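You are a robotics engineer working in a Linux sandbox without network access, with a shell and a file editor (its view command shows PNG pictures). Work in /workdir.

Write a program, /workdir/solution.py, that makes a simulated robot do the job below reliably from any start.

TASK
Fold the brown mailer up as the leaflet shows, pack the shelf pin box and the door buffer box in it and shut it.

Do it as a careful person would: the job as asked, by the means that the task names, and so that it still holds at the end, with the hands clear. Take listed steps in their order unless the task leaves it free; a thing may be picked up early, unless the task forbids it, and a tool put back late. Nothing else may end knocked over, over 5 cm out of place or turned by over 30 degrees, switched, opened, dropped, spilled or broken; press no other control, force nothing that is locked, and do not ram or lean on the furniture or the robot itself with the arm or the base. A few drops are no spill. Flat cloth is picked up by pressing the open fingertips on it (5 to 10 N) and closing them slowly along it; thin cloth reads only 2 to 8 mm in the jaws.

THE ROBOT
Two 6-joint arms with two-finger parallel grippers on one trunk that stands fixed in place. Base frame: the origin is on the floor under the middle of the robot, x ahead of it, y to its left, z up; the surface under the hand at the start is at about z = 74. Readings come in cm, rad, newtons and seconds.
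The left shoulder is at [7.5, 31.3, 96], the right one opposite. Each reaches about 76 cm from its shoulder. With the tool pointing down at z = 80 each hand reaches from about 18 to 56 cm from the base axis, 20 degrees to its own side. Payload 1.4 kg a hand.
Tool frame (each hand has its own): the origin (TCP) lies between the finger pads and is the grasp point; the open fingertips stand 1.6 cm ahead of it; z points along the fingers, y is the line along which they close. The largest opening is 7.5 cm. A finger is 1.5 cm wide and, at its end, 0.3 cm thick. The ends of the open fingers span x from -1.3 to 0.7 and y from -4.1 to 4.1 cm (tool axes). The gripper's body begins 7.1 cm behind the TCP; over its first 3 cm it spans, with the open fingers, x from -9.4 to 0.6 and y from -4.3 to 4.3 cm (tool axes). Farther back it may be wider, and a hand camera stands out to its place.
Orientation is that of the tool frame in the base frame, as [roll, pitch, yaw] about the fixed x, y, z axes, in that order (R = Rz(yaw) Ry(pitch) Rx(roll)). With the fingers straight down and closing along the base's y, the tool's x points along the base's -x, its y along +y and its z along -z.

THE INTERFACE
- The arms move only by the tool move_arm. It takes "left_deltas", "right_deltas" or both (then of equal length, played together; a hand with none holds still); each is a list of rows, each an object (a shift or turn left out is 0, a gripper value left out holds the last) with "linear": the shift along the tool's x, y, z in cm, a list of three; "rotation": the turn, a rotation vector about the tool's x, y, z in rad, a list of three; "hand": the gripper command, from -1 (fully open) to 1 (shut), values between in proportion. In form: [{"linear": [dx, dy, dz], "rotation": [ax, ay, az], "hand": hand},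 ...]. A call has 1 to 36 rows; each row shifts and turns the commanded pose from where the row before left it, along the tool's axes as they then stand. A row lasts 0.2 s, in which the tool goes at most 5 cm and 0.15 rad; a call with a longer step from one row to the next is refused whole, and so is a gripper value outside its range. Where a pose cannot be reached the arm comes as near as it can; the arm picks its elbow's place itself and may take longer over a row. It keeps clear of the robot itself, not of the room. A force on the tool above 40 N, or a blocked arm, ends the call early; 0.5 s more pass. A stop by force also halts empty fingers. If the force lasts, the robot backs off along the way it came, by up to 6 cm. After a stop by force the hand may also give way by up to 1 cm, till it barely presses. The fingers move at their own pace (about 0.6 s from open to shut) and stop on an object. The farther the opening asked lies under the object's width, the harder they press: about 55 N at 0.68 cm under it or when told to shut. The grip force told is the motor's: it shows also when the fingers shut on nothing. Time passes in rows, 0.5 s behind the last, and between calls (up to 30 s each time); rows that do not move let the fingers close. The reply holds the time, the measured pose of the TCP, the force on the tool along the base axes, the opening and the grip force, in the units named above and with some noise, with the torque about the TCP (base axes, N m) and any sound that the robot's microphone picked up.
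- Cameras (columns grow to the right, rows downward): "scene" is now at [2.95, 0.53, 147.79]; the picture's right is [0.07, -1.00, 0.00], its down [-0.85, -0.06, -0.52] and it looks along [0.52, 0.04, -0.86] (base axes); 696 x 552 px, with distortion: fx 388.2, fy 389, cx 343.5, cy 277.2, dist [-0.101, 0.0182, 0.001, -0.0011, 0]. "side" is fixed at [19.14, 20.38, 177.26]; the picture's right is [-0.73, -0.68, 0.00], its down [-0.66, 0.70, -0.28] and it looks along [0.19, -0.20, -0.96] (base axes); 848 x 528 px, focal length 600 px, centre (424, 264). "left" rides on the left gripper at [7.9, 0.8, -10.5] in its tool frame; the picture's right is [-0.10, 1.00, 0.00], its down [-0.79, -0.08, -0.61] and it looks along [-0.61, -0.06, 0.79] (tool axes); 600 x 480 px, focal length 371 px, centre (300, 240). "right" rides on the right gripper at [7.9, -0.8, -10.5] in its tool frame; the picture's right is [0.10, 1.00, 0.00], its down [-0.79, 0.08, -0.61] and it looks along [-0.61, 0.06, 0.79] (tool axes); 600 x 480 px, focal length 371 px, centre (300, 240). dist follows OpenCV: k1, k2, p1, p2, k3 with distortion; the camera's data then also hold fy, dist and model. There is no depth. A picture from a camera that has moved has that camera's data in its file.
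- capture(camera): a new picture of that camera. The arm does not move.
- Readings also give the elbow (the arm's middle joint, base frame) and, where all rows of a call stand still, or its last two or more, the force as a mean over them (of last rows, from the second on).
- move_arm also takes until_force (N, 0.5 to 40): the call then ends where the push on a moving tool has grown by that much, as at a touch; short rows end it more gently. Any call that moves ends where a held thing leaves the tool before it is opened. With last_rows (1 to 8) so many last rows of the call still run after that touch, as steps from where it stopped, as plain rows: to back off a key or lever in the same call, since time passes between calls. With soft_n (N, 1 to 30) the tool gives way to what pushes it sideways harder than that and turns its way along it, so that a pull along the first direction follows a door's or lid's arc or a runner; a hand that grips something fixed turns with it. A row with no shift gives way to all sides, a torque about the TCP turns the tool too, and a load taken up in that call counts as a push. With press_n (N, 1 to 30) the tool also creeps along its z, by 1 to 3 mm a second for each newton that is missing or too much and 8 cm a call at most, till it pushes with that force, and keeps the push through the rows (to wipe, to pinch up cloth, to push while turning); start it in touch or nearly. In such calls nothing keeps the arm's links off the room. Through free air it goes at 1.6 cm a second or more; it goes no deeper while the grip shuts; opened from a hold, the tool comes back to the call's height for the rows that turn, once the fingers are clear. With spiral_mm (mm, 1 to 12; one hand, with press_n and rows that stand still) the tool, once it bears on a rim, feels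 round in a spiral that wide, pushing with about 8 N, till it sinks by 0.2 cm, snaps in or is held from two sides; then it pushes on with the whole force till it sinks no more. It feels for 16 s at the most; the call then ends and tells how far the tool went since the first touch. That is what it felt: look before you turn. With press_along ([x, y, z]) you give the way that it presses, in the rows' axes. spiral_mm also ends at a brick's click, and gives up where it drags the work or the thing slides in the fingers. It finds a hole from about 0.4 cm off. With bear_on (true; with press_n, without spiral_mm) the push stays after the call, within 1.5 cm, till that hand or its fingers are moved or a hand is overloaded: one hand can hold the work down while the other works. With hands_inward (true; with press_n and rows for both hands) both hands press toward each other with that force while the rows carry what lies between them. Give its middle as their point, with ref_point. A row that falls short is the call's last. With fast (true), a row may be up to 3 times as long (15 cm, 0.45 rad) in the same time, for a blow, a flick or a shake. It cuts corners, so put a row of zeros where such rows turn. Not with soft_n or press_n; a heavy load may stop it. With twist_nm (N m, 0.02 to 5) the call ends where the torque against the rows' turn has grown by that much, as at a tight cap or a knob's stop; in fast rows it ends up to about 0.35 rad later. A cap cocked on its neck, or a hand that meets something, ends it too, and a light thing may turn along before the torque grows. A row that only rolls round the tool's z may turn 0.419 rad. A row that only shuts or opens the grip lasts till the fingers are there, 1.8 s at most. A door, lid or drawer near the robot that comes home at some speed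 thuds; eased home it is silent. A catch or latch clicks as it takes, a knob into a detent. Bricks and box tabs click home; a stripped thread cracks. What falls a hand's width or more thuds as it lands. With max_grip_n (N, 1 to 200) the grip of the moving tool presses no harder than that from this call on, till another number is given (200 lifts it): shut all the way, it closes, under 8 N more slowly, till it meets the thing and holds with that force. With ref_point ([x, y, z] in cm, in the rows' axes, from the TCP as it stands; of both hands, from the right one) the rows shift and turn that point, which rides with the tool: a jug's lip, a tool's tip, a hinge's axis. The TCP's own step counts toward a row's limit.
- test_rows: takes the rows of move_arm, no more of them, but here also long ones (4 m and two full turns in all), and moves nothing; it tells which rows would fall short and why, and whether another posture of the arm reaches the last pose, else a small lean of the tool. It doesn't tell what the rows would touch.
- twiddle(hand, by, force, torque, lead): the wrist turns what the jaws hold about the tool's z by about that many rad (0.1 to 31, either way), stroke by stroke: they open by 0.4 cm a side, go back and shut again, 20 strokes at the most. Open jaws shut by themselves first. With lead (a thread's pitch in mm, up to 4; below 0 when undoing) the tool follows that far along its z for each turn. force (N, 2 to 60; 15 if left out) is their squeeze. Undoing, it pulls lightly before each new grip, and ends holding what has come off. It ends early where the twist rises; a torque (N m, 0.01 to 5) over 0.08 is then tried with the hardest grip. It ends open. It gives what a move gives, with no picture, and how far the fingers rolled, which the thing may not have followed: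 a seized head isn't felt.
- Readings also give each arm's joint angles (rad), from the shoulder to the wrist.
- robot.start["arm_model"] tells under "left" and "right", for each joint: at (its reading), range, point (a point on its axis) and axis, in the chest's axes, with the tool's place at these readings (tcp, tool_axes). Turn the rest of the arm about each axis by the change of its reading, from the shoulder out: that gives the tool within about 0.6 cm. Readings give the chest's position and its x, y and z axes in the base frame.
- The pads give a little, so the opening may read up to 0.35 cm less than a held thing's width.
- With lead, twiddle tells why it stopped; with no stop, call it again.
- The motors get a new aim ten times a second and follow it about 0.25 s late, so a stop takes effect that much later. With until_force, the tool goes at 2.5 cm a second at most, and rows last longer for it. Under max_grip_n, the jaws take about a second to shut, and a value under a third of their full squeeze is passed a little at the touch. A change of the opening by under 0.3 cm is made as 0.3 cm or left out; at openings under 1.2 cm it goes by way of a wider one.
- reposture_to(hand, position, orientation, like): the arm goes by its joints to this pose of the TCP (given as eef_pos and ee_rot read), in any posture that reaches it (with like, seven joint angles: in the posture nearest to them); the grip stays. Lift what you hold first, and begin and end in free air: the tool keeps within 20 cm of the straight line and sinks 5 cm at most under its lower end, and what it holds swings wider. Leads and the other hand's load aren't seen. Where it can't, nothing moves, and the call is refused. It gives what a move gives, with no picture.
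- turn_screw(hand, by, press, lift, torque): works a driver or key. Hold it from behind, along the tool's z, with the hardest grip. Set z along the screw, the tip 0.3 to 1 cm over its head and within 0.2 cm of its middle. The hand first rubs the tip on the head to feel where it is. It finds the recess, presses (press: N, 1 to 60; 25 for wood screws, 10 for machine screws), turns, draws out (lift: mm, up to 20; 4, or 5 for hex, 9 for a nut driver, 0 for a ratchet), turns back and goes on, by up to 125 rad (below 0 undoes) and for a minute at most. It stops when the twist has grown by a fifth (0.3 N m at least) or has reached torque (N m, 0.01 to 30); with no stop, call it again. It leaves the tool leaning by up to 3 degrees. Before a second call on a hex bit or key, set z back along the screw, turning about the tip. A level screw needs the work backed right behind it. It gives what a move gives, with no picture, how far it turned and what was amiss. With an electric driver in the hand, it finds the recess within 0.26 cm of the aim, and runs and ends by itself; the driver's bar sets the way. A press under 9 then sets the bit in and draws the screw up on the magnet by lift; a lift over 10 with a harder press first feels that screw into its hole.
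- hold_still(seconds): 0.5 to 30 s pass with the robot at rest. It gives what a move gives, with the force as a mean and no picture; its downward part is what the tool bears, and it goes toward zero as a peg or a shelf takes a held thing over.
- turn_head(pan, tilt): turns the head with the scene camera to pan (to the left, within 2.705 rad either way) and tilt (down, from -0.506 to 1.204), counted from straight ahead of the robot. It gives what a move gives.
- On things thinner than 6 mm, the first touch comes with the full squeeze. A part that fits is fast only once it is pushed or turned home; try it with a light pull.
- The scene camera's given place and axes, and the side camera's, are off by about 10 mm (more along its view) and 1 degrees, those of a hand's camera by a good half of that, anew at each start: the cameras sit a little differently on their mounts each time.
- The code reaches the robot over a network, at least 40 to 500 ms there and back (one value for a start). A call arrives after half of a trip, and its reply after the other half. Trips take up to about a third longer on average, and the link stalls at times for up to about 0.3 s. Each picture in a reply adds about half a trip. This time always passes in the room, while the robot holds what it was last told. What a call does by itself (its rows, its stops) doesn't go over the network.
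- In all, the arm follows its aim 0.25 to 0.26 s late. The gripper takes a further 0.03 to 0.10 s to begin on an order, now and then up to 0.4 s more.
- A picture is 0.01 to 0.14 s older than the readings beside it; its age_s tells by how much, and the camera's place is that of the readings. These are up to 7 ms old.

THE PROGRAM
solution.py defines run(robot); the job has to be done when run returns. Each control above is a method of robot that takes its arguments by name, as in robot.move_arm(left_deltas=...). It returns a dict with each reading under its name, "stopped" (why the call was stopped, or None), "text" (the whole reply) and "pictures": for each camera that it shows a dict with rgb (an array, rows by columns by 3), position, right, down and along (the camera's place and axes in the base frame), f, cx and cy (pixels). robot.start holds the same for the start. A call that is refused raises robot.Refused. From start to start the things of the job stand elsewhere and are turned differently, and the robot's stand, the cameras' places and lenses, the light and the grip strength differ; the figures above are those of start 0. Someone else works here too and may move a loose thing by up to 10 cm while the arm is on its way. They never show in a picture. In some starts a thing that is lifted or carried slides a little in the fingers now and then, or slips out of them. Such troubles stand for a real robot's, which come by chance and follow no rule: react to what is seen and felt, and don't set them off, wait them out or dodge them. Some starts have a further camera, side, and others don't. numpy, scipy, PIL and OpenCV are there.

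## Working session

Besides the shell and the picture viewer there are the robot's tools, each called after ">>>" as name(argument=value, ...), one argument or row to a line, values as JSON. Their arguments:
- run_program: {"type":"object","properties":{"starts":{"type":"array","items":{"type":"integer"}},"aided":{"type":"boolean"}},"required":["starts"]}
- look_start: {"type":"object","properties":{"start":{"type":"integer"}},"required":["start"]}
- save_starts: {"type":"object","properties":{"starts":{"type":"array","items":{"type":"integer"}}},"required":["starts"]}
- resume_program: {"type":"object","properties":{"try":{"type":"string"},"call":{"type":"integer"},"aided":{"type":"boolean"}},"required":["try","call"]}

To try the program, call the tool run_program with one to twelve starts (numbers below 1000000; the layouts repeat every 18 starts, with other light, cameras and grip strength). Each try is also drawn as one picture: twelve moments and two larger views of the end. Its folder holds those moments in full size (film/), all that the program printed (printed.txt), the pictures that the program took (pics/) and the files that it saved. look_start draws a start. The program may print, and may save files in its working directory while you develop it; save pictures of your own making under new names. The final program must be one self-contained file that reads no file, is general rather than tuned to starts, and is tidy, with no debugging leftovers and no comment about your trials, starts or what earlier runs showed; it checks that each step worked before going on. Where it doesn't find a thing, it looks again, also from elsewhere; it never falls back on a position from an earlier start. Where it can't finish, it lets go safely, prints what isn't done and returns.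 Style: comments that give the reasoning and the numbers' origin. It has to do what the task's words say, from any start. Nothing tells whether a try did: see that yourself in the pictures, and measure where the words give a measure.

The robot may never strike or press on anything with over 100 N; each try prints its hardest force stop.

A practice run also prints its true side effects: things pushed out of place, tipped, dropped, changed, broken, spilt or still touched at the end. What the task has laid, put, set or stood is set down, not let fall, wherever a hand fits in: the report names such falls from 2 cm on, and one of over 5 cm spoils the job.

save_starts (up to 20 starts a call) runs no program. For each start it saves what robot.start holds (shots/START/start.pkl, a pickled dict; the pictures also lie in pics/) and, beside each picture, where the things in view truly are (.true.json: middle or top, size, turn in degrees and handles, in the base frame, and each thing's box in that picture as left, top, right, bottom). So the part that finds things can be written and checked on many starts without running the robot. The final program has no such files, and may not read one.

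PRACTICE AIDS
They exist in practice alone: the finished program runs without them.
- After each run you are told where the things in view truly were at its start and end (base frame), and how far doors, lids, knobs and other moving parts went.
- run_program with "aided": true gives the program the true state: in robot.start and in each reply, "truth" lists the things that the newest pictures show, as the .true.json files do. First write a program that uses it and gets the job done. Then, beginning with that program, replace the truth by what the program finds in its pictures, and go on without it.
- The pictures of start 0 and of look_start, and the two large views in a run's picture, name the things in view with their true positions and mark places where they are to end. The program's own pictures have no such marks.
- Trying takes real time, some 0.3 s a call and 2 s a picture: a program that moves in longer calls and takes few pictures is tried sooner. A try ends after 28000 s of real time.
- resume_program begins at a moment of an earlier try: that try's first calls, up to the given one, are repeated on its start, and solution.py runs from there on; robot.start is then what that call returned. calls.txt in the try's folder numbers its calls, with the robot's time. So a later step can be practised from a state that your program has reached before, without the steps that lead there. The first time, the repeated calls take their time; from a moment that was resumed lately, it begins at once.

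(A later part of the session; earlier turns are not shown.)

```bash
cd /workdir && cat src/c4_sides.py src/c5_pack.py src/b5_things.py
```

```text
# ---------------------------------------------------------------- ears and sides

def sweep_ear(job, hand, wall):
    """Sweeps an ear round with the closed fingers."""
    rig, s, t, ear = job.rig, SIGN[hand], 1 if wall == "back" else -1, f"{hand} {wall} ear"
    radius = 4.2

    def at(angle, moment=YIELD["ear"]):
        # Pushed high up, a front ear would tip its wall inward and dig into the side panel.
        low = np.interp(angle, [50, 110], [1, 0]) if wall == "front" else 0
        rot, shift = job.frame(ear, **{ear: angle})
        tip = rot @ vec(s * (EAR_X + radius), t * (HALF_Y + 3.5 - 2.2 * low), -0.6) + shift
        # At a lean of 43 degrees the fingers' slanting edge stands upright, like a rod.
        return job.pose(tip, leaning(hand, 43 - 4 * low, 15 * low), s * ALONG_X, push=rot[:, 2] * moment / radius)

    rot, shift = job.frame(ear, **{ear: min(job.shape[ear], 0)})
    behind = np.max(t * (SLABS[ear] @ rot.T + shift)[:, 1]) + 1.8
    start = job.shifted(at(0, 0), 0, t * behind - job.local(at(0).tip)[1], 0)
    rig.travel(**{hand: job.shifted(start, 5 * s, 0, 8)})
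    rig.move(hand, job.shifted(start, 5 * s, 0, 0), start)
    rig.move(hand, *[at(angle) for angle in np.linspace(0, 150, 10)], step=0.6)
    rig.wait(10)
    rig.move(hand, *[at(angle, 0) for angle in (130, 110, 90, 65)], step=1)
    rig.move(hand, job.shifted(rig.goal[hand], 2 * s, 0, 0), job.shifted(rig.goal[hand], 3 * s, 0, 6))
    job.shape[ear] = 83


def fold_ears(job):
    for hand in HANDS[::-1]:
        holder = OTHER[hand]
        job.look(**FOLDED)
        job.press({holder: job.pose((SIGN[holder] * 3, -2.5, CARD), leaning(holder, 12, 8), -ALONG_Y)}, 22)
        for wall in ("back", "front"):
            if job.shape[f"{hand} {wall} ear"] < 70:
                sweep_ear(job, hand, wall)
        job.lift_off(holder)


def hold_by_ear(job, hand):
    """Pinches a folded back ear, stands the back wall upright by it and bears down."""
    s, ear = SIGN[hand], f"{hand} back ear"

    # The wrist doesn't reach far enough to follow a wall that has sagged.
    forward = turn(ALONG_X, max(85 - job.shape["back"], 0))

    def at(gap):
        pose = job.pose((s * (EAR_X + 3.8), HALF_Y + 3.2, CARD / 2), (-s * sin(25), -cos(25), 0), s * ALONG_X, gap, panel=ear)
        rot = turn(UP, job.shape["yaw"])
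        return pose.but(rot=rot @ forward @ rot.T @ pose.rot)

    job.pinch(hand, at(4.5), FULL_GRIP, 9)
    job.shape.update({"back": 90, ear: 86})
    job.rig.move(hand, at(0).but(push=-3 * UP), at(0).but(push=-12 * UP), step=0.6)


def right_front_wall(job):
    """Folding the ears has pushed the front wall out a little, and its crease's friction keeps it there."""
    start = on_front_wall(job, 65, 0, 1)
    job.rig.travel(right=start.shifted(7 * UP))
    job.rig.move("right", start)
    job.rig.move("right", *[on_front_wall(job, *a) for a in ((75, 5), (90, 15), (96, 18), (90, 0), (65, 0))], step=0.6)
    job.lift_off("right")


def astride_side(job, hand, gap, lean=0, inward=0.4, height=3.6):
    return job.pose((SIGN[hand] * (HALF_X - inward), 0.5, height), leaning(hand, lean, 15), -ALONG_Y, gap)


def hold_by_side(job, hand):
    """Grips a finished side and bears down."""
    job.shut_on_card(hand, astride_side(job, hand, 0), 25)
    job.rig.move(hand, job.rig.goal[hand].but(push=-12 * UP))


def fold_side(job, hand):
    """Folds one side up, over the ears and down inside, while the other hand has the box in its grip."""
    rig, s, holder = job.rig, SIGN[hand], OTHER[hand]
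    outer, rim, inner = (f"{hand} {name}" for name in ("outer", "rim", "inner"))
    radius, y = 4.0, 0.5

    def under(angle, clear=0):
        lean, gap = np.interp(angle, [15, 75], [45, 0]), np.interp(angle, [45, 75], [0, 5.5])
        along, normal = vec(s * cos(angle), 0, sin(angle)), vec(-s * sin(angle), 0, cos(angle))
        edge = vec(s * (HALF_X + clear), y, CARD / 2) + (SIDE_X - HALF_X) * along
        point = edge + 2.6 * leaning(hand, lean) + 0.6 * vec(s * cos(lean), 0, -sin(lean))
        push = (normal - along * cos(angle)) * (clear == 0) * YIELD["side"] / (SIDE_X - HALF_X)
        return by_one_finger(job, hand, point, lean, gap, push, 1, 15)

    def over(bend):
        creases = {outer: 90, rim: min(0.6 * bend, 90), inner: bend - min(0.6 * bend, 90)}
        rot, shift = job.frame(inner, **creases)
        point = rot @ vec(s * (INNER_X + radius), y, -FINGER / 2) + shift
        gap = np.clip(HALF_X - s * point[0] + np.interp(bend, [95, 115], [1.2, 0]), 0.8, 5.5)
        push = rot[:, 2] * YIELD["side"] / radius
        if bend > 90:       # from here on the jaws do the sideways part
            push = vec(-s, 0, push[2] * (bend < 140))
        return by_one_finger(job, hand, point, 0, gap if bend > 60 else 5.5, push, 1, 15)

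    # The holder tips the box, so that the panel's edge leaves the table.
    held, (rot, shift) = rig.goal[holder], placements(job.shape)["base"]
    pivot, tilt = rot @ vec(-s * HALF_X, 0, 0) + shift, turn(rot[:, 1], -s * 8)
    tipped = Pose(pivot + tilt @ (held.tip - pivot), tilt @ held.rot, held.gap, -4 * UP, -s * 30 * rot[:, 1])
    rig.move(holder, tipped, step=0.6)
    rig.travel(**{hand: under(13, 4).shifted(7 * UP)})
    rig.move(hand, under(13, 4), under(13, 0.5), step=1.2)
    rig.move_together({holder: [held], hand: [under(20)]}, step=0.5)
    rig.move(hand, *[under(angle) for angle in (30, 45, 60, 75, 90)], step=0.8)
    rig.move(hand, *[over(bend) for bend in (20, 40, 60, 75, 90, 105, 120, 135, 150)], step=0.5, max_grip_n=FULL_GRIP)
    job.shape.update({outer: 90, rim: 80, inner: 100})
    snap_tabs(job, hand)


def snap_tabs(job, hand):
    """Squeezes the inner wall home. Rolling the hand lets it ride up, so that its two tabs pass
    over the base; then the pads wipe it down, and the tabs drop into their slots."""
    rig, clicks = job.rig, job.rig.clicks

    def at(*args):
        return astride_side(job, hand, *args)

    rig.move(hand, at(2.0, 0, 1.0), *[at(0, 2, 0.8)] * 4, step=0.3, max_grip_n=FULL_GRIP)
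    if rig.opening(hand) < 0.6:
        raise Trouble(f"the {hand} side is not between the fingers")
    rig.move(hand, *[at(0, 9, 0.5)] * 4, at(0), at(0), step=0.5)
    rig.move(hand, *[at(2.6)] * 4)
    high, low = at(0, -3, 0.4, 3.0), at(0, -3, 0.4, 2.2)
    for lean in (6, 9, 6, 12, 9):
        if rig.clicks >= clicks + 2:
            break
        rig.move(hand, at(2.6, lean, 0.4, 3.0))
        rig.move(hand, *[at(0, lean, 0.4, 3.0)] * 6, max_grip_n=25)
        rig.move(hand, *[at(0, a, 0.4, 3.0) for a in (0, 0, -6, -6, -3)], step=0.5)
        rig.move(hand, *[high] * 4, max_grip_n=12)
        with suppress(Stopped):
            rig.move(hand, high.but(push=-15 * UP), *[low.but(push=-20 * UP)] * 5, step=0.15)
        rig.move(hand, low, *[low.but(gap=2.6)] * 3, at(2.6), max_grip_n=FULL_GRIP)
    if rig.clicks == clicks:
        raise Trouble(f"the {hand} side's tabs didn't click home")


def fold_sides(job):
    job.look(**FOLDED)
    hold_by_ear(job, "left")
    right_front_wall(job)
    fold_side(job, "right")
    hold_by_side(job, "right")
    job.let_go("left", 3, 5)
    job.lift_off("left")
    fold_side(job, "left")
    for hand in HANDS:
        job.let_go(hand)
    job.shape.update(front=89, back=88, **{name: 90 for name in PANELS if "ear" in name})
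    job.look(lid=8)
    # A press on each rim seats the tabs fully.
    for hand in HANDS:
        job.press({hand: job.pose((SIGN[hand] * (HALF_X - 0.6), -1, WALL + CARD), -UP, SIGN[hand] * ALONG_X)}, 24)
        job.lift_off(hand)
        job.park()


# ---------------------------------------------------------------- packing

ITEM_GRIP = 12      # N; the boxes are light cartons
SLOT = 4.3          # x of an item's middle: side by side, clear of each other and of the lid's wings


def lies_inside(job, seen):
    x, y, _ = job.local(seen.top)
    return abs(x) < HALF_X and abs(y) < HALF_Y


def pack(job, name):
    rig, hand = job.rig, job.hand_for[name]
    s, (length, width, height) = SIGN[hand], ITEMS[name][0]
    low = 0.5       # of the fingertips over what the item lies on

    def grasp(seen):
        """Across the width. Of the two ways round, the one with the camera nearer the shoulder is in the wrist's range."""
        x, y, _ = rig.arms[hand].points[0] - seen.top
        home = np.degrees(np.arctan2(y, x)) + 15 * s
        return Pose(seen.top - (height - low) * UP, axes(-UP, turn(UP, home + wrap(seen.yaw - home, 180))[:, 0]), OPEN)

    seen = find_item(job.look(lid=8), name, TABLE + CARD)
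    if not (seen and lies_inside(job, seen)):
        pose = hover(job, hand, name, put_aside(job, name, 22), grasp)
        rig.move(hand, pose.shifted(2.5 * UP))
        rig.move(hand, pose, step=0.8)
        if abs(rig.shut(hand, pose.but(gap=0), ITEM_GRIP) - width) > 0.6:
            raise Trouble(f"the fingers don't hold the {name} across its width")
        # With the camera outward, the broad side of the fingers has the box's length for room.
        inside = job.pose((s * SLOT, 0, CARD + low), -UP, s * ALONG_X)
        beside, over = job.shifted(inside, 16 * s, 0, 4), (WALL + 1.6) * UP
        try:
            rig.move(hand, pose.but(gap=0).shifted(3 * UP))
            rig.travel(**{hand: beside})
            rig.move(hand, job.shifted(inside, 13 * s, 0, 0).shifted(over), inside.shifted(over))
            rig.move(hand, inside.shifted(UP), step=1.5)
        except Trouble:
            if rig.opening(hand) > width - 0.6:
                set_down(job, hand, low)
            raise
        rig.move(hand, inside, inside.shifted(-0.1 * UP), step=0.3)
        job.let_go(hand, width + 1.2, 11)
        seen = find_item(job.look(lid=8), name, TABLE + CARD)
    if not (seen and lies_inside(job, seen)):
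        raise Trouble(f"the {name} is not in the mailer")


def set_down(job, hand, low):
    """Lowers what the hand holds till it rests on something."""
    pose = job.rig.goal[hand].but(gap=0)
    with suppress(Trouble):
        job.rig.move(hand, pose.shifted((TABLE + low - pose.tip[2]) * UP), step=0.5, until_force=12)


# ---------------------------------------------------------------- finding the other things

# Length, width and height, and which two colour channels stand out over which third.
ITEMS = {
    "shelf pin box": ((7.0, 4.5, 1.9), (1, 2, 0)),       # teal
    "door buffer box": ((7.5, 5.0, 1.8), (0, 2, 1)),     # purple
}


class Sighting:
    """The middle of an item's top, the yaw of its length, and whether all of it showed."""

    def __init__(self, top, yaw, whole):
        self.top, self.yaw, self.whole = top, yaw, whole


def find_item(view, name, floor=TABLE):
    """The item as the picture shows it, lying on floor, or None."""
    (length, width, height), (first, second, third) = ITEMS[name]
    light = np.log(cv2.GaussianBlur(view.rgb, (0, 0), 0.8) + 8)
    # The least warm part of a picture is grey table or finger; it tells the camera's colour cast.
    low, high = np.percentile(view.warmth, (5, 30))
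    light -= np.median(light[(view.warmth >= low) & (view.warmth <= high)], 0)
    tint = np.minimum(light[..., first], light[..., second]) - light[..., third]
    # Closing bridges the white lettering.
    coloured = cv2.morphologyEx((tint > 0.08).astype(np.uint8), cv2.MORPH_CLOSE, np.ones((3, 3)))
    _, labels = cv2.connectedComponents(coloured)
    plane = GRID + (floor - TABLE + height / 2) * UP
    on_table = (np.abs(GRID[..., 1]) < 60) & (GRID[..., 0] > 8) & (GRID[..., 0] < 80)
    uv = view.project(plane).astype(np.float32)
    found = cv2.remap(labels.astype(np.float32), uv[..., 0], uv[..., 1], cv2.INTER_NEAREST).astype(int) * on_table
    area = np.bincount(found.ravel()) * CELL ** 2
    area[0] = 0
    area[area > 3 * length * width] = 0
    if area.max() < 0.25 * length * width:
        return None
    blob = labels == area.argmax()
    blob &= tint > 0.4 * np.median(tint[blob])
    outline = np.zeros(blob.shape, np.uint8)
    fill_hull(outline, np.argwhere(blob)[:, ::-1], 255)
    # The footprint is what the outline covers both at the item's foot and at its top.
    patch = plane[found == area.argmax()].mean(0) + np.stack(np.meshgrid(*[np.arange(-8, 8, 0.05)] * 2, [0]), -1)[:, :, 0]
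    inside = np.all([sample(outline, view.project(patch + dz * UP)) > 127 for dz in (-height / 2, height / 2)], 0)
    if inside.sum() < 10:
        return None
    middle, sides, yaw = cv2.minAreaRect(patch[inside][:, :2].astype(np.float32))
    whole = abs(max(sides) - length) < 1 and abs(min(sides) - width) < 0.8
    return Sighting(vec(*middle, floor + height), yaw + 90 * (sides[0] < sides[1]), whole)


def find_leaflet(view):
    """The x at which the white leaflet's foot begins, behind the place of work, or None."""
    uv = view.project(GRID)
    white, seen = sample(view.rgb.min(2), uv), sample(view.hidden, uv, 1) == 0
    x, side = GRID[..., 0], np.abs(GRID[..., 1])
    table = np.median(white[seen & (x > 28) & (x < 58) & (side < 50)])
    behind = seen & (x > 45) & (side < 20)
    bright = behind & (white > max(1.2 * table, (table + np.percentile(white[behind], 95)) / 2))
    # Opening drops the specks of paint on the table.
    bright = cv2.morphologyEx(bright.astype(np.uint8), cv2.MORPH_OPEN, np.ones((2, 9))) > 0
    return x[bright].min() if bright.sum() * CELL ** 2 > 100 else None
```

```bash
cd /workdir && cat src/a_geom.py src/b1_vision.py src/b2_arm.py src/b4_find.py
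```

```text
from contextlib import suppress
from itertools import product

import cv2
import numpy as np
from scipy.spatial.transform import Rotation

# ---------------------------------------------------------------- geometry
# Lengths are in cm and angles in degrees unless a name says otherwise.

TABLE = 74.0
UP = np.array([0.0, 0.0, 1.0])


def vec(*values):
    return np.array(values, float)


def unit(v):
    return np.asarray(v, float) / np.linalg.norm(v)


def sin(degrees):
    return np.sin(np.radians(degrees))


def cos(degrees):
    return np.cos(np.radians(degrees))


def wrap(degrees, period=360):
    return (degrees + period / 2) % period - period / 2


def exp_rot(w):
    """Rotation matrix of a rotation vector in rad."""
    return cv2.Rodrigues(np.asarray(w, float))[0]


def log_rot(matrix):
    return Rotation.from_matrix(matrix).as_rotvec()


def turn(axis, degrees):
    return exp_rot(unit(axis) * np.radians(degrees))


def axes(z, x):
    """Tool axes with the fingers along z and the camera's side as near to x as may be."""
    z = unit(z)
    x = unit(x - z * np.dot(x, z))
    return np.stack([x, np.cross(z, x), z], 1)


# ---------------------------------------------------------------- the blank
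# Mailer frame: origin on the table under the middle of the base, x to the right,
# y toward the lid. The outline was traced from a rectified picture of the flat blank.

CARD = 0.3
HALF_X, HALF_Y, WALL = 10.8, 6.65, 6.3
EAR_X, EAR = 10.48, 6.15
RIM_X, INNER_X, SIDE_X = 17.1, 17.8, 23.85
LID_Y, TUCK_Y, TUCK = 12.95, 25.95, 5.7
WING_X, WING = 9.65, 5.45


def blank_panels():
    """name -> (parent, point on the crease, crease axis, convex outline); parents come first."""
    def both(half):
        return half + [(-x, y) for x, y in half[::-1]]

    panels = {
        "base": (None, None, None, both([(HALF_X, -HALF_Y), (HALF_X, HALF_Y)])),
        "front": ("base", (0, -HALF_Y), (-1, 0, 0), both([(EAR_X, -LID_Y), (EAR_X, -HALF_Y)])),
        "back": ("base", (0, HALF_Y), (1, 0, 0), both([(EAR_X, HALF_Y), (EAR_X, LID_Y)])),
        "lid": ("back", (0, LID_Y), (1, 0, 0), both([(WING_X, LID_Y), (WING_X, TUCK_Y)])),
        "tuck": ("lid", (0, TUCK_Y), (1, 0, 0),
                 both([(9.27, TUCK_Y), (9.27, 29.8), (9.0, 30.7), (8.3, 31.4), (7.4, TUCK_Y + TUCK)])),
    }
    ear = [(EAR_X, 7.0), (EAR_X + EAR, 7.0), (EAR_X + EAR, 11.1), (14.3, 12.45), (EAR_X, 12.75)]
    right = {
        "front ear": ("front", EAR_X, [(x, -y) for x, y in ear]),
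        "back ear": ("back", EAR_X, ear),
        "outer": ("base", HALF_X, [(HALF_X, -6.7), (RIM_X, -6.7), (RIM_X, 6.7), (HALF_X, 6.7)]),
        "rim": ("outer", RIM_X, [(RIM_X, -6.35), (INNER_X, -6.35), (INNER_X, 6.35), (RIM_X, 6.35)]),
        "inner": ("rim", INNER_X, [(INNER_X, -6.35), (SIDE_X, -6.1), (SIDE_X, 6.1), (INNER_X, 6.35)]),
        "wing": ("lid", WING_X, [(WING_X, 13.15), (10.9, 13.5), (12.2, 14.35), (13.5, 15.8),
                                 (WING_X + WING, 18.5), (WING_X + WING, 23.4), (WING_X, 25.25)]),
    }
    for side, s in (("right", 1), ("left", -1)):
        for name, (parent, x0, outline) in right.items():
            parent = parent if parent in panels else f"{side} {parent}"
            panels[f"{side} {name}"] = (parent, (s * x0, 0), (0, -s, 0), [(s * x, y) for x, y in outline])
    return panels


PANELS = blank_panels()


def placements(shape):
    """name -> (R, t) that takes a point of the flat blank to the base frame.

    shape holds the mailer's x, y and yaw, and the angle of each crease that isn't flat."""
    out = {"base": (turn(UP, shape["yaw"]), vec(shape["x"], shape["y"], TABLE))}
    for name, (parent, point, axis, _) in PANELS.items():
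        if parent:
            rot, shift = out[parent]
            bend, pivot = turn(axis, shape.get(name, 0)), vec(*point, CARD / 2)
            out[name] = (rot @ bend, rot @ (pivot - bend @ pivot) + shift)
    return out


# ---------------------------------------------------------------- seeing

class View:
    """A picture with its camera, and how much each pixel looks like brown card."""

    def __init__(self, picture):
        self.rgb = picture["rgb"].astype(np.float32)
        self.position = vec(*picture["position"])
        given = np.array([picture["right"], picture["down"], picture["along"]], float).T
        u, _, vt = np.linalg.svd(given)
        self.axes = u @ vt
        self.focal = vec(picture["f"], picture.get("fy", picture["f"]))
        self.centre = vec(picture["cx"], picture["cy"])
        self.dist = picture.get("dist", [0] * 5)
        self.slack = 12 if self.position[2] > 135 else 60       # pixels that an outline may be off
        self.hidden = np.zeros(self.rgb.shape[:2], np.uint8)
        smooth = cv2.GaussianBlur(self.rgb, (0, 0), 0.8)
        # Red against blue, relative to the brightness, so that shadows drop out.
        self.warmth = (smooth[..., 0] - smooth[..., 2]) / (smooth.sum(2) + 20)

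    def project(self, points, camera=None):
        position, rot = camera or (self.position, self.axes)
        d = (points - position) @ rot
        x, y = (d[..., i] / np.maximum(d[..., 2], 1) for i in (0, 1))
        k1, k2, p1, p2, k3 = self.dist
        r2 = np.minimum(x * x + y * y, 2)
        gain = 1 + k1 * r2 + k2 * r2 ** 2 + k3 * r2 ** 3
        bent = [x * gain + 2 * p1 * x * y + p2 * (r2 + 2 * x * x), y * gain + p1 * (r2 + 2 * y * y) + 2 * p2 * x * y]
        return np.stack(bent, -1) * self.focal + self.centre


def sample(image, uv, outside=0):
    uv = uv.astype(np.float32)
    return cv2.remap(image, uv[..., 0], uv[..., 1], cv2.INTER_LINEAR, borderValue=outside)


def fill_hull(mask, uv, value=1):
    hull = cv2.convexHull(np.round(np.clip(uv, -5000, 5000) * 16).astype(np.int32))
    cv2.fillConvexPoly(mask, hull, value, shift=4)


def slab(name):
    """A panel's corners on both faces of the flat card."""
    return np.array([(x, y, z) for z in (0, CARD) for x, y in PANELS[name][3]])


def edge_points(name, spacing=0.6):
    """Points along a panel's edges, on both faces, each with a second one a little farther along."""
    corners = np.array(PANELS[name][3])
    pairs = []
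    for a, b in zip(corners, np.roll(corners, -1, 0)):
        count = max(1, round(np.linalg.norm(b - a) / spacing))
        for t in (np.arange(count) + 0.5) / count:
            p = a + (b - a) * t
            pairs += [[(*p, z), (*(p + 0.1 * unit(b - a)), z)] for z in (0, CARD)]
    return np.array(pairs)


SLABS = {name: slab(name) for name in PANELS}
EDGES = {name: edge_points(name) for name in PANELS}


def mailer_edges(shape):
    placed = placements(shape)
    return np.concatenate([EDGES[name] @ rot.T + shift for name, (rot, shift) in placed.items()])


def match_outline(view, camera, shape, reach):
    """Pairs the outline of the mailer, as modelled, with the nearest step from card to table.

    Returns the model points' indices, the pixels found, the normals there, and the
    number of points that should have been in sight."""
    mask = np.zeros(view.warmth.shape, np.uint8)
    middles = []
    for name, (rot, shift) in placements(shape).items():
        corners = SLABS[name] @ rot.T + shift
        fill_hull(mask, view.project(corners, camera))
        middles += [corners.mean(0)] * len(EDGES[name])
    points = mailer_edges(shape)
    uv = view.project(points, camera)
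    along, uv = uv[:, 1] - uv[:, 0], uv[:, 0]
    normal = along[:, ::-1] * [1, -1] / (np.linalg.norm(along, axis=1, keepdims=True) + 1e-9)
    normal *= np.sign(np.sum(normal * (uv - view.project(np.array(middles), camera)), 1))[:, None]
    outside = uv[:, None] + normal[:, None] * vec(1.6, 3.5)[:, None]
    free = (sample(mask, outside, 1) == 0).all(1) & (sample(view.hidden, outside, 1) == 0).all(1)
    index = np.flatnonzero(free & ((points[:, 0] - camera[0]) @ camera[1][:, 2] > 3))
    if not len(index):
        return index, np.zeros((0, 2)), np.zeros((0, 2)), 0
    steps = np.arange(-reach - 3, reach + 3.1, 0.5)
    rays = uv[index, None] + normal[index, None] * steps[:, None]
    sideways = normal[index, None, ::-1] * [1, -1]
    # The weakest of three parallel rays counts, which drops edges that run another way.
    profiles = [sample(view.warmth, rays + k * sideways) for k in (-3, 0, 3)]
    drop = np.min([p[:, :-8] - p[:, 8:] for p in profiles], 0)
    blocked = sample(view.hidden, rays, 1) > 0
    drop[blocked[:, :-8] | blocked[:, 8:]] = 0
    best = np.argmax(drop * (1 - 0.4 * np.abs(steps[4:-4]) / reach), 1)
    rows = np.arange(len(index))
    window = np.clip(best[:, None] + np.arange(-4, 5), 0, drop.shape[1] - 1)
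    weight = np.maximum(drop[rows[:, None], window], 0) ** 2 + 1e-12
    offset = (weight * steps[4:-4][window]).sum(1) / weight.sum(1)
    good = drop[rows, best] > 0.04
    found = uv[index] + normal[index] * offset[:, None]
    return index[good], found[good], normal[index][good], len(index)


def fit_outline(views, model, spread, reaches, extra=lambda p: np.zeros(0)):
    """Least squares on outlines. model(p) gives the mailer's shape and each view's camera.

    spread is the standard deviation that p has about zero beforehand; extra(p) gives further
    misses in pixels. Returns p and, for each view, the share of the outline in sight that
    lies where the fit puts it."""
    p = np.zeros(len(spread))
    for reach in reaches:
        shape, cameras = model(p)
        matches = [match_outline(v, c, shape, min(reach, v.slack)) for v, c in zip(views, cameras)]

        def misses(q):
            shape, cameras = model(q)
            points = mailer_edges(shape)[:, 0]
            return [np.sum((v.project(points[index], c) - found) * normal, 1)
                    for v, c, (index, found, normal, _) in zip(views, cameras, matches)] + [extra(q)]

        miss = np.concatenate(misses(p))
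        slope = np.stack([(np.concatenate(misses(p + d)) - miss) * 100 for d in np.diag(spread) / 100], 1)
        step = np.zeros(len(p))
        for _ in range(8):
            # Neighbouring points err together, so each counts as if 3 px uncertain.
            weight = 1 / (1 + ((miss + slope @ step) / max(reach / 4, 0.8)) ** 2) ** 2 / 9
            weight[len(weight) - len(extra(p)):] = 1
            normal = slope.T * weight
            step = -np.linalg.solve(normal @ slope + np.eye(len(p)), normal @ miss + p / spread)
        p = p + step * spread
    return p, [np.sum(np.abs(m) < 1.5) / max(match[3], 1) for m, match in zip(misses(p), matches)]


def nudged(camera, p):
    """A camera or tool pose, shifted by p[:3] and turned by p[3:] (rad) along its own axes."""
    return camera[0] + camera[1] @ p[:3], camera[1] @ exp_rot(p[3:6])


# ---------------------------------------------------------------- the arms

HANDS = ("left", "right")
SIGN = {"left": -1, "right": 1}     # of x in the mailer frame
JOINTS = [0, 1, 3, 4, 5, 6]         # the third of the seven readings is no joint
TIP = vec(0.1, 0, 1.6)              # midway between the fingers' ends, in the tool frame
OPEN = 7.5
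# Found by pressing a fingertip on the table: how far each joint stays behind its
# aim, and how far it bends on top of what it reads, in rad for each N cm.
SOFTNESS = 0.01 / vec(300, 360, 350, 20, 16, 10)
FLEX = 0.01 / vec(1500, 1800, 1200, 150, 90, 100)
WEIGHT = vec(0, 0, -10)             # of wrist and gripper, in N


class Arm:
    """One arm's kinematics. Angles called true have the zero errors and the bending added."""

    def __init__(self, model, chest):
        self.rest = vec(*model["at"])[JOINTS]
        self.limits = np.array(model["range"], float)[JOINTS].T
        self.points = np.array(model["point"], float)[JOINTS] + chest
        self.axes = np.array([unit(a) for a in np.array(model["axis"], float)[JOINTS]])
        u, _, vt = np.linalg.svd(np.array(model["tool_axes"], float).T)
        self.tool = vec(*model["tcp"]) + chest, u @ vt
        self.zero = np.zeros(6)

    def forward(self, angles):
        """The tip's place, the tool's axes, and the Jacobian (tip's shift, then turn)."""
        rot, shift = np.eye(3), np.zeros(3)
        points, spins = np.zeros((6, 3)), np.zeros((6, 3))
        for i in range(6):
            points[i], spins[i] = rot @ self.points[i] + shift, rot @ self.axes[i]
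            step = exp_rot(spins[i] * (angles[i] - self.rest[i]))
            rot, shift = step @ rot, step @ (shift - points[i]) + points[i]
        tip = rot @ (self.tool[0] + self.tool[1] @ TIP) + shift
        return tip, rot @ self.tool[1], np.hstack([np.cross(spins, tip - points), spins]).T

    def inverse(self, tip, rot, angles):
        """Angles for a pose, from a guess near them, and by how many cm they miss it."""
        scale = vec(1, 1, 1, 20, 20, 20)
        for _ in range(40):
            at, axes_at, jacobian = self.forward(angles)
            miss = np.r_[tip - at, cv2.Rodrigues(rot @ axes_at.T)[0].ravel()] * scale
            if np.abs(miss).max() < 0.005:
                break
            jacobian = jacobian * scale[:, None]
            step = np.linalg.solve(jacobian.T @ jacobian + 0.3 * np.eye(6), jacobian.T @ miss)
            angles = np.clip(angles + step * min(1, 0.4 / np.abs(step).max()), *self.limits)
        return angles, np.linalg.norm(miss)

    def facing(self, tip, rot):
        """A guess for inverse: elbow up, turned toward the place, the wrist rolled to suit."""
        out = tip - 25 * rot[:, 2] - self.points[0]
        angles = vec(np.arctan2(out[1], out[0]) * self.axes[0, 2], 0.6, 1.7, 0.8, np.pi / 2, 0)
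        _, at, jacobian = self.forward(angles)
        swung = exp_rot(np.cross(at[:, 2], rot[:, 2])) @ at
        roll = np.arctan2(np.cross(swung[:, 0], rot[:, 0]) @ rot[:, 2], swung[:, 0] @ rot[:, 0])
        angles[5] = roll * np.sign(jacobian[3:, 5] @ at[:, 2])
        return np.clip(angles, *self.limits)

    def error(self, angles, zero=None):
        """True angles less read ones, for the unloaded arm."""
        _, rot, jacobian = self.forward(angles)
        torque = jacobian.T @ np.r_[WEIGHT, np.cross(-15.6 * rot[:, 2], WEIGHT)]
        return (self.zero if zero is None else zero) + FLEX * torque


# ---------------------------------------------------------------- finding the blank, and calibrating on it

CELL = 0.5
GRID = np.stack(np.meshgrid(np.arange(-10, 105, CELL), np.arange(-75, 75, CELL), [TABLE], indexing="ij"), -1)[:, :, 0]
DOWN = axes(-UP, vec(-1, 0, 0))
# The corner of each open fingertip that stands highest in the hand's picture, from the tip.
FINGER_ENDS = np.array([(0.63, -3.96, -0.05), (0.63, 3.96, -0.05)])


def card_map(view):
    """The picture laid on the table: 1 for brown, -1 for grey, 0 where it is not in sight."""
    uv = view.project(GRID)
    warmth, seen = sample(view.warmth, uv), sample(view.hidden, uv, 1) == 0
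    near = seen & (np.abs(GRID[..., 0] - 45) < 18) & (np.abs(GRID[..., 1]) < 40)
    grey = np.percentile(warmth[near], 25)
    return np.clip((warmth - grey - 0.06) / 0.03, -1, 1).astype(np.float32) * seen


def search_mailer(view, shape, yaws, within):
    """The place and yaw where the mailer's shadow, as cast from the camera, best covers brown.

    Grey has to lie round it, which rules out the fence and the floor."""
    brown, best = card_map(view), (-np.inf, shape)
    for yaw in yaws:
        shadow = np.zeros(brown.shape, np.uint8)
        for name, (rot, shift) in placements({**shape, "yaw": yaw}).items():
            rays = SLABS[name] @ rot.T + shift - view.position
            on_table = view.position + rays * ((TABLE - view.position[2]) / rays[:, 2:])
            fill_hull(shadow, ((on_table - GRID[0, 0])[:, 1::-1]) / CELL)
        ring = cv2.dilate(shadow, np.ones((9, 9))) - shadow
        left, top, width, height = cv2.boundingRect(ring)
        template = (shadow - 1.5 * ring).astype(np.float32)[top:top + height, left:left + width]
        score = cv2.matchTemplate(brown, template, cv2.TM_CCORR)
        rows, columns = np.indices(score.shape)
        score[np.hypot(rows - top, columns - left) * CELL > within] = -np.inf
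        row, column = np.unravel_index(np.argmax(score), score.shape)
        if score[row, column] > best[0]:
            moved = {"x": shape["x"] + (row - top) * CELL, "y": shape["y"] + (column - left) * CELL, "yaw": yaw}
            best = score[row, column], {**shape, **moved}
    return best[1]


def changed(shape, names, by):
    return {**shape, **{name: shape.get(name, 0) + d for name, d in zip(names, by)}}


def refine_mailer(views, shape, loose=None, reaches=(10, 6, 4, 3, 3)):
    """Fits the mailer's place, and the creases named in loose (name -> how unsure, degrees)."""
    spread = {"x": 2, "y": 2, "yaw": 5, **(loose or {})}
    cameras = [(v.position, v.axes) for v in views]
    p, shares = fit_outline(views, lambda q: (changed(shape, spread, q), cameras), vec(*spread.values()), reaches)
    return changed(shape, spread, p), min(shares)


def finger_ends(views):
    """Pixels of the open fingertips, or None. The fingers stay dark while their background changes."""
    light = np.max([cv2.GaussianBlur(v.rgb.mean(2), (0, 0), 0.7) / np.percentile(v.rgb.mean(2), 85) for v in views], 0)
    expected = views[0].project(FINGER_ENDS, views[0].mount)
    found = []
    for u, v in np.round(expected).astype(int):
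        patch = light[v - 45:v + 45, u - 45:u + 45]
        count, labels, stats, _ = cv2.connectedComponentsWithStats((patch < 0.72 * np.percentile(patch, 75)).astype(np.uint8))
        if count < 2:
            return None
        rows, columns = np.nonzero(labels == 1 + np.argmax(stats[1:, cv2.CC_STAT_AREA]))
        found.append((columns[rows < rows.min() + 4].mean() + u - 45, rows.min() + v - 45))
    off = np.array(found) - expected
    return np.array(found) if np.abs(off).max() < 43 and abs(off[0, 1] - off[1, 1]) < 6 else None


def viewing_poses(rig, hand, target):
    """Poses from which the hand's camera sees the target, with the wrist bent another way in each."""
    foot = rig.arms[hand].points[0] * [1, 1, 0]
    out = unit((target - foot) * [1, 1, 0])
    across = np.cross(UP, out) * SIGN[hand]
    for lean, sideways, roll, height in ((0.1, 0, 0, 16), (0.3, 0.5, 60, 12), (0.25, -0.3, -50, 13), (0.6, 0.1, 10, 8)):
        rot = axes(lean * out + sideways * across - UP, turn(UP, roll * SIGN[hand]) @ -out)
        sight = rot @ unit(vec(-7.4, 0, 12.1))      # from the camera past the tip
        offset = (target + sight * height / sight[2] - foot) * [1, 1, 0]
        tip = foot + unit(offset) * min(np.linalg.norm(offset), 42 + 15 * lean) + (TABLE + height) * UP
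        tip[0] = max(tip[0], 28 + 12 * lean)
        yield Pose(tip, rot, OPEN)


def calibrate(rig, scene, hand_views, shape):
    """Finds the joints' zero errors and the cameras' true places from pictures of the flat blank.

    Returns the blank's place in the frame that all of them then agree on, and how well each picture fits."""
    place = ("x", "y", "yaw")
    views = [scene] + [v for hand in HANDS for v in hand_views[hand]]
    ends = {hand: finger_ends(hand_views[hand]) for hand in HANDS}

    def arm_part(p, hand):
        return np.split(p[9 + 12 * HANDS.index(hand):][:12], 2)

    def model(p):
        cameras = [nudged(scene.given, p[3:9])]
        for hand in HANDS:
            cameras += [rig.hand_camera(hand, v, *arm_part(p, hand)) for v in hand_views[hand]]
        return changed(shape, place, p), cameras

    def tip_misses(p):
        misses = [hand_views[h][0].project(FINGER_ENDS, nudged(hand_views[h][0].mount, arm_part(p, h)[1])) - ends[h]
                  for h in HANDS if ends[h] is not None]
        return np.ravel(misses)

    # The errors to be expected, as the robot's description gives them.
    spread = np.r_[3, 3, 5, [1] * 3, [0.018] * 3, np.tile(np.r_[[0.04] * 6, [0.5] * 3, [0.01] * 3], 2)]
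    p, shares = fit_outline(views, model, spread, (60, 45, 30, 20, 12, 8, 5, 4), tip_misses)
    rig.mounts["scene"] = p[3:9]
    for hand in HANDS:
        rig.arms[hand].zero, rig.mounts[hand] = arm_part(p, hand)
        rig.retell(hand)
    return changed(shape, place, p), shares
```

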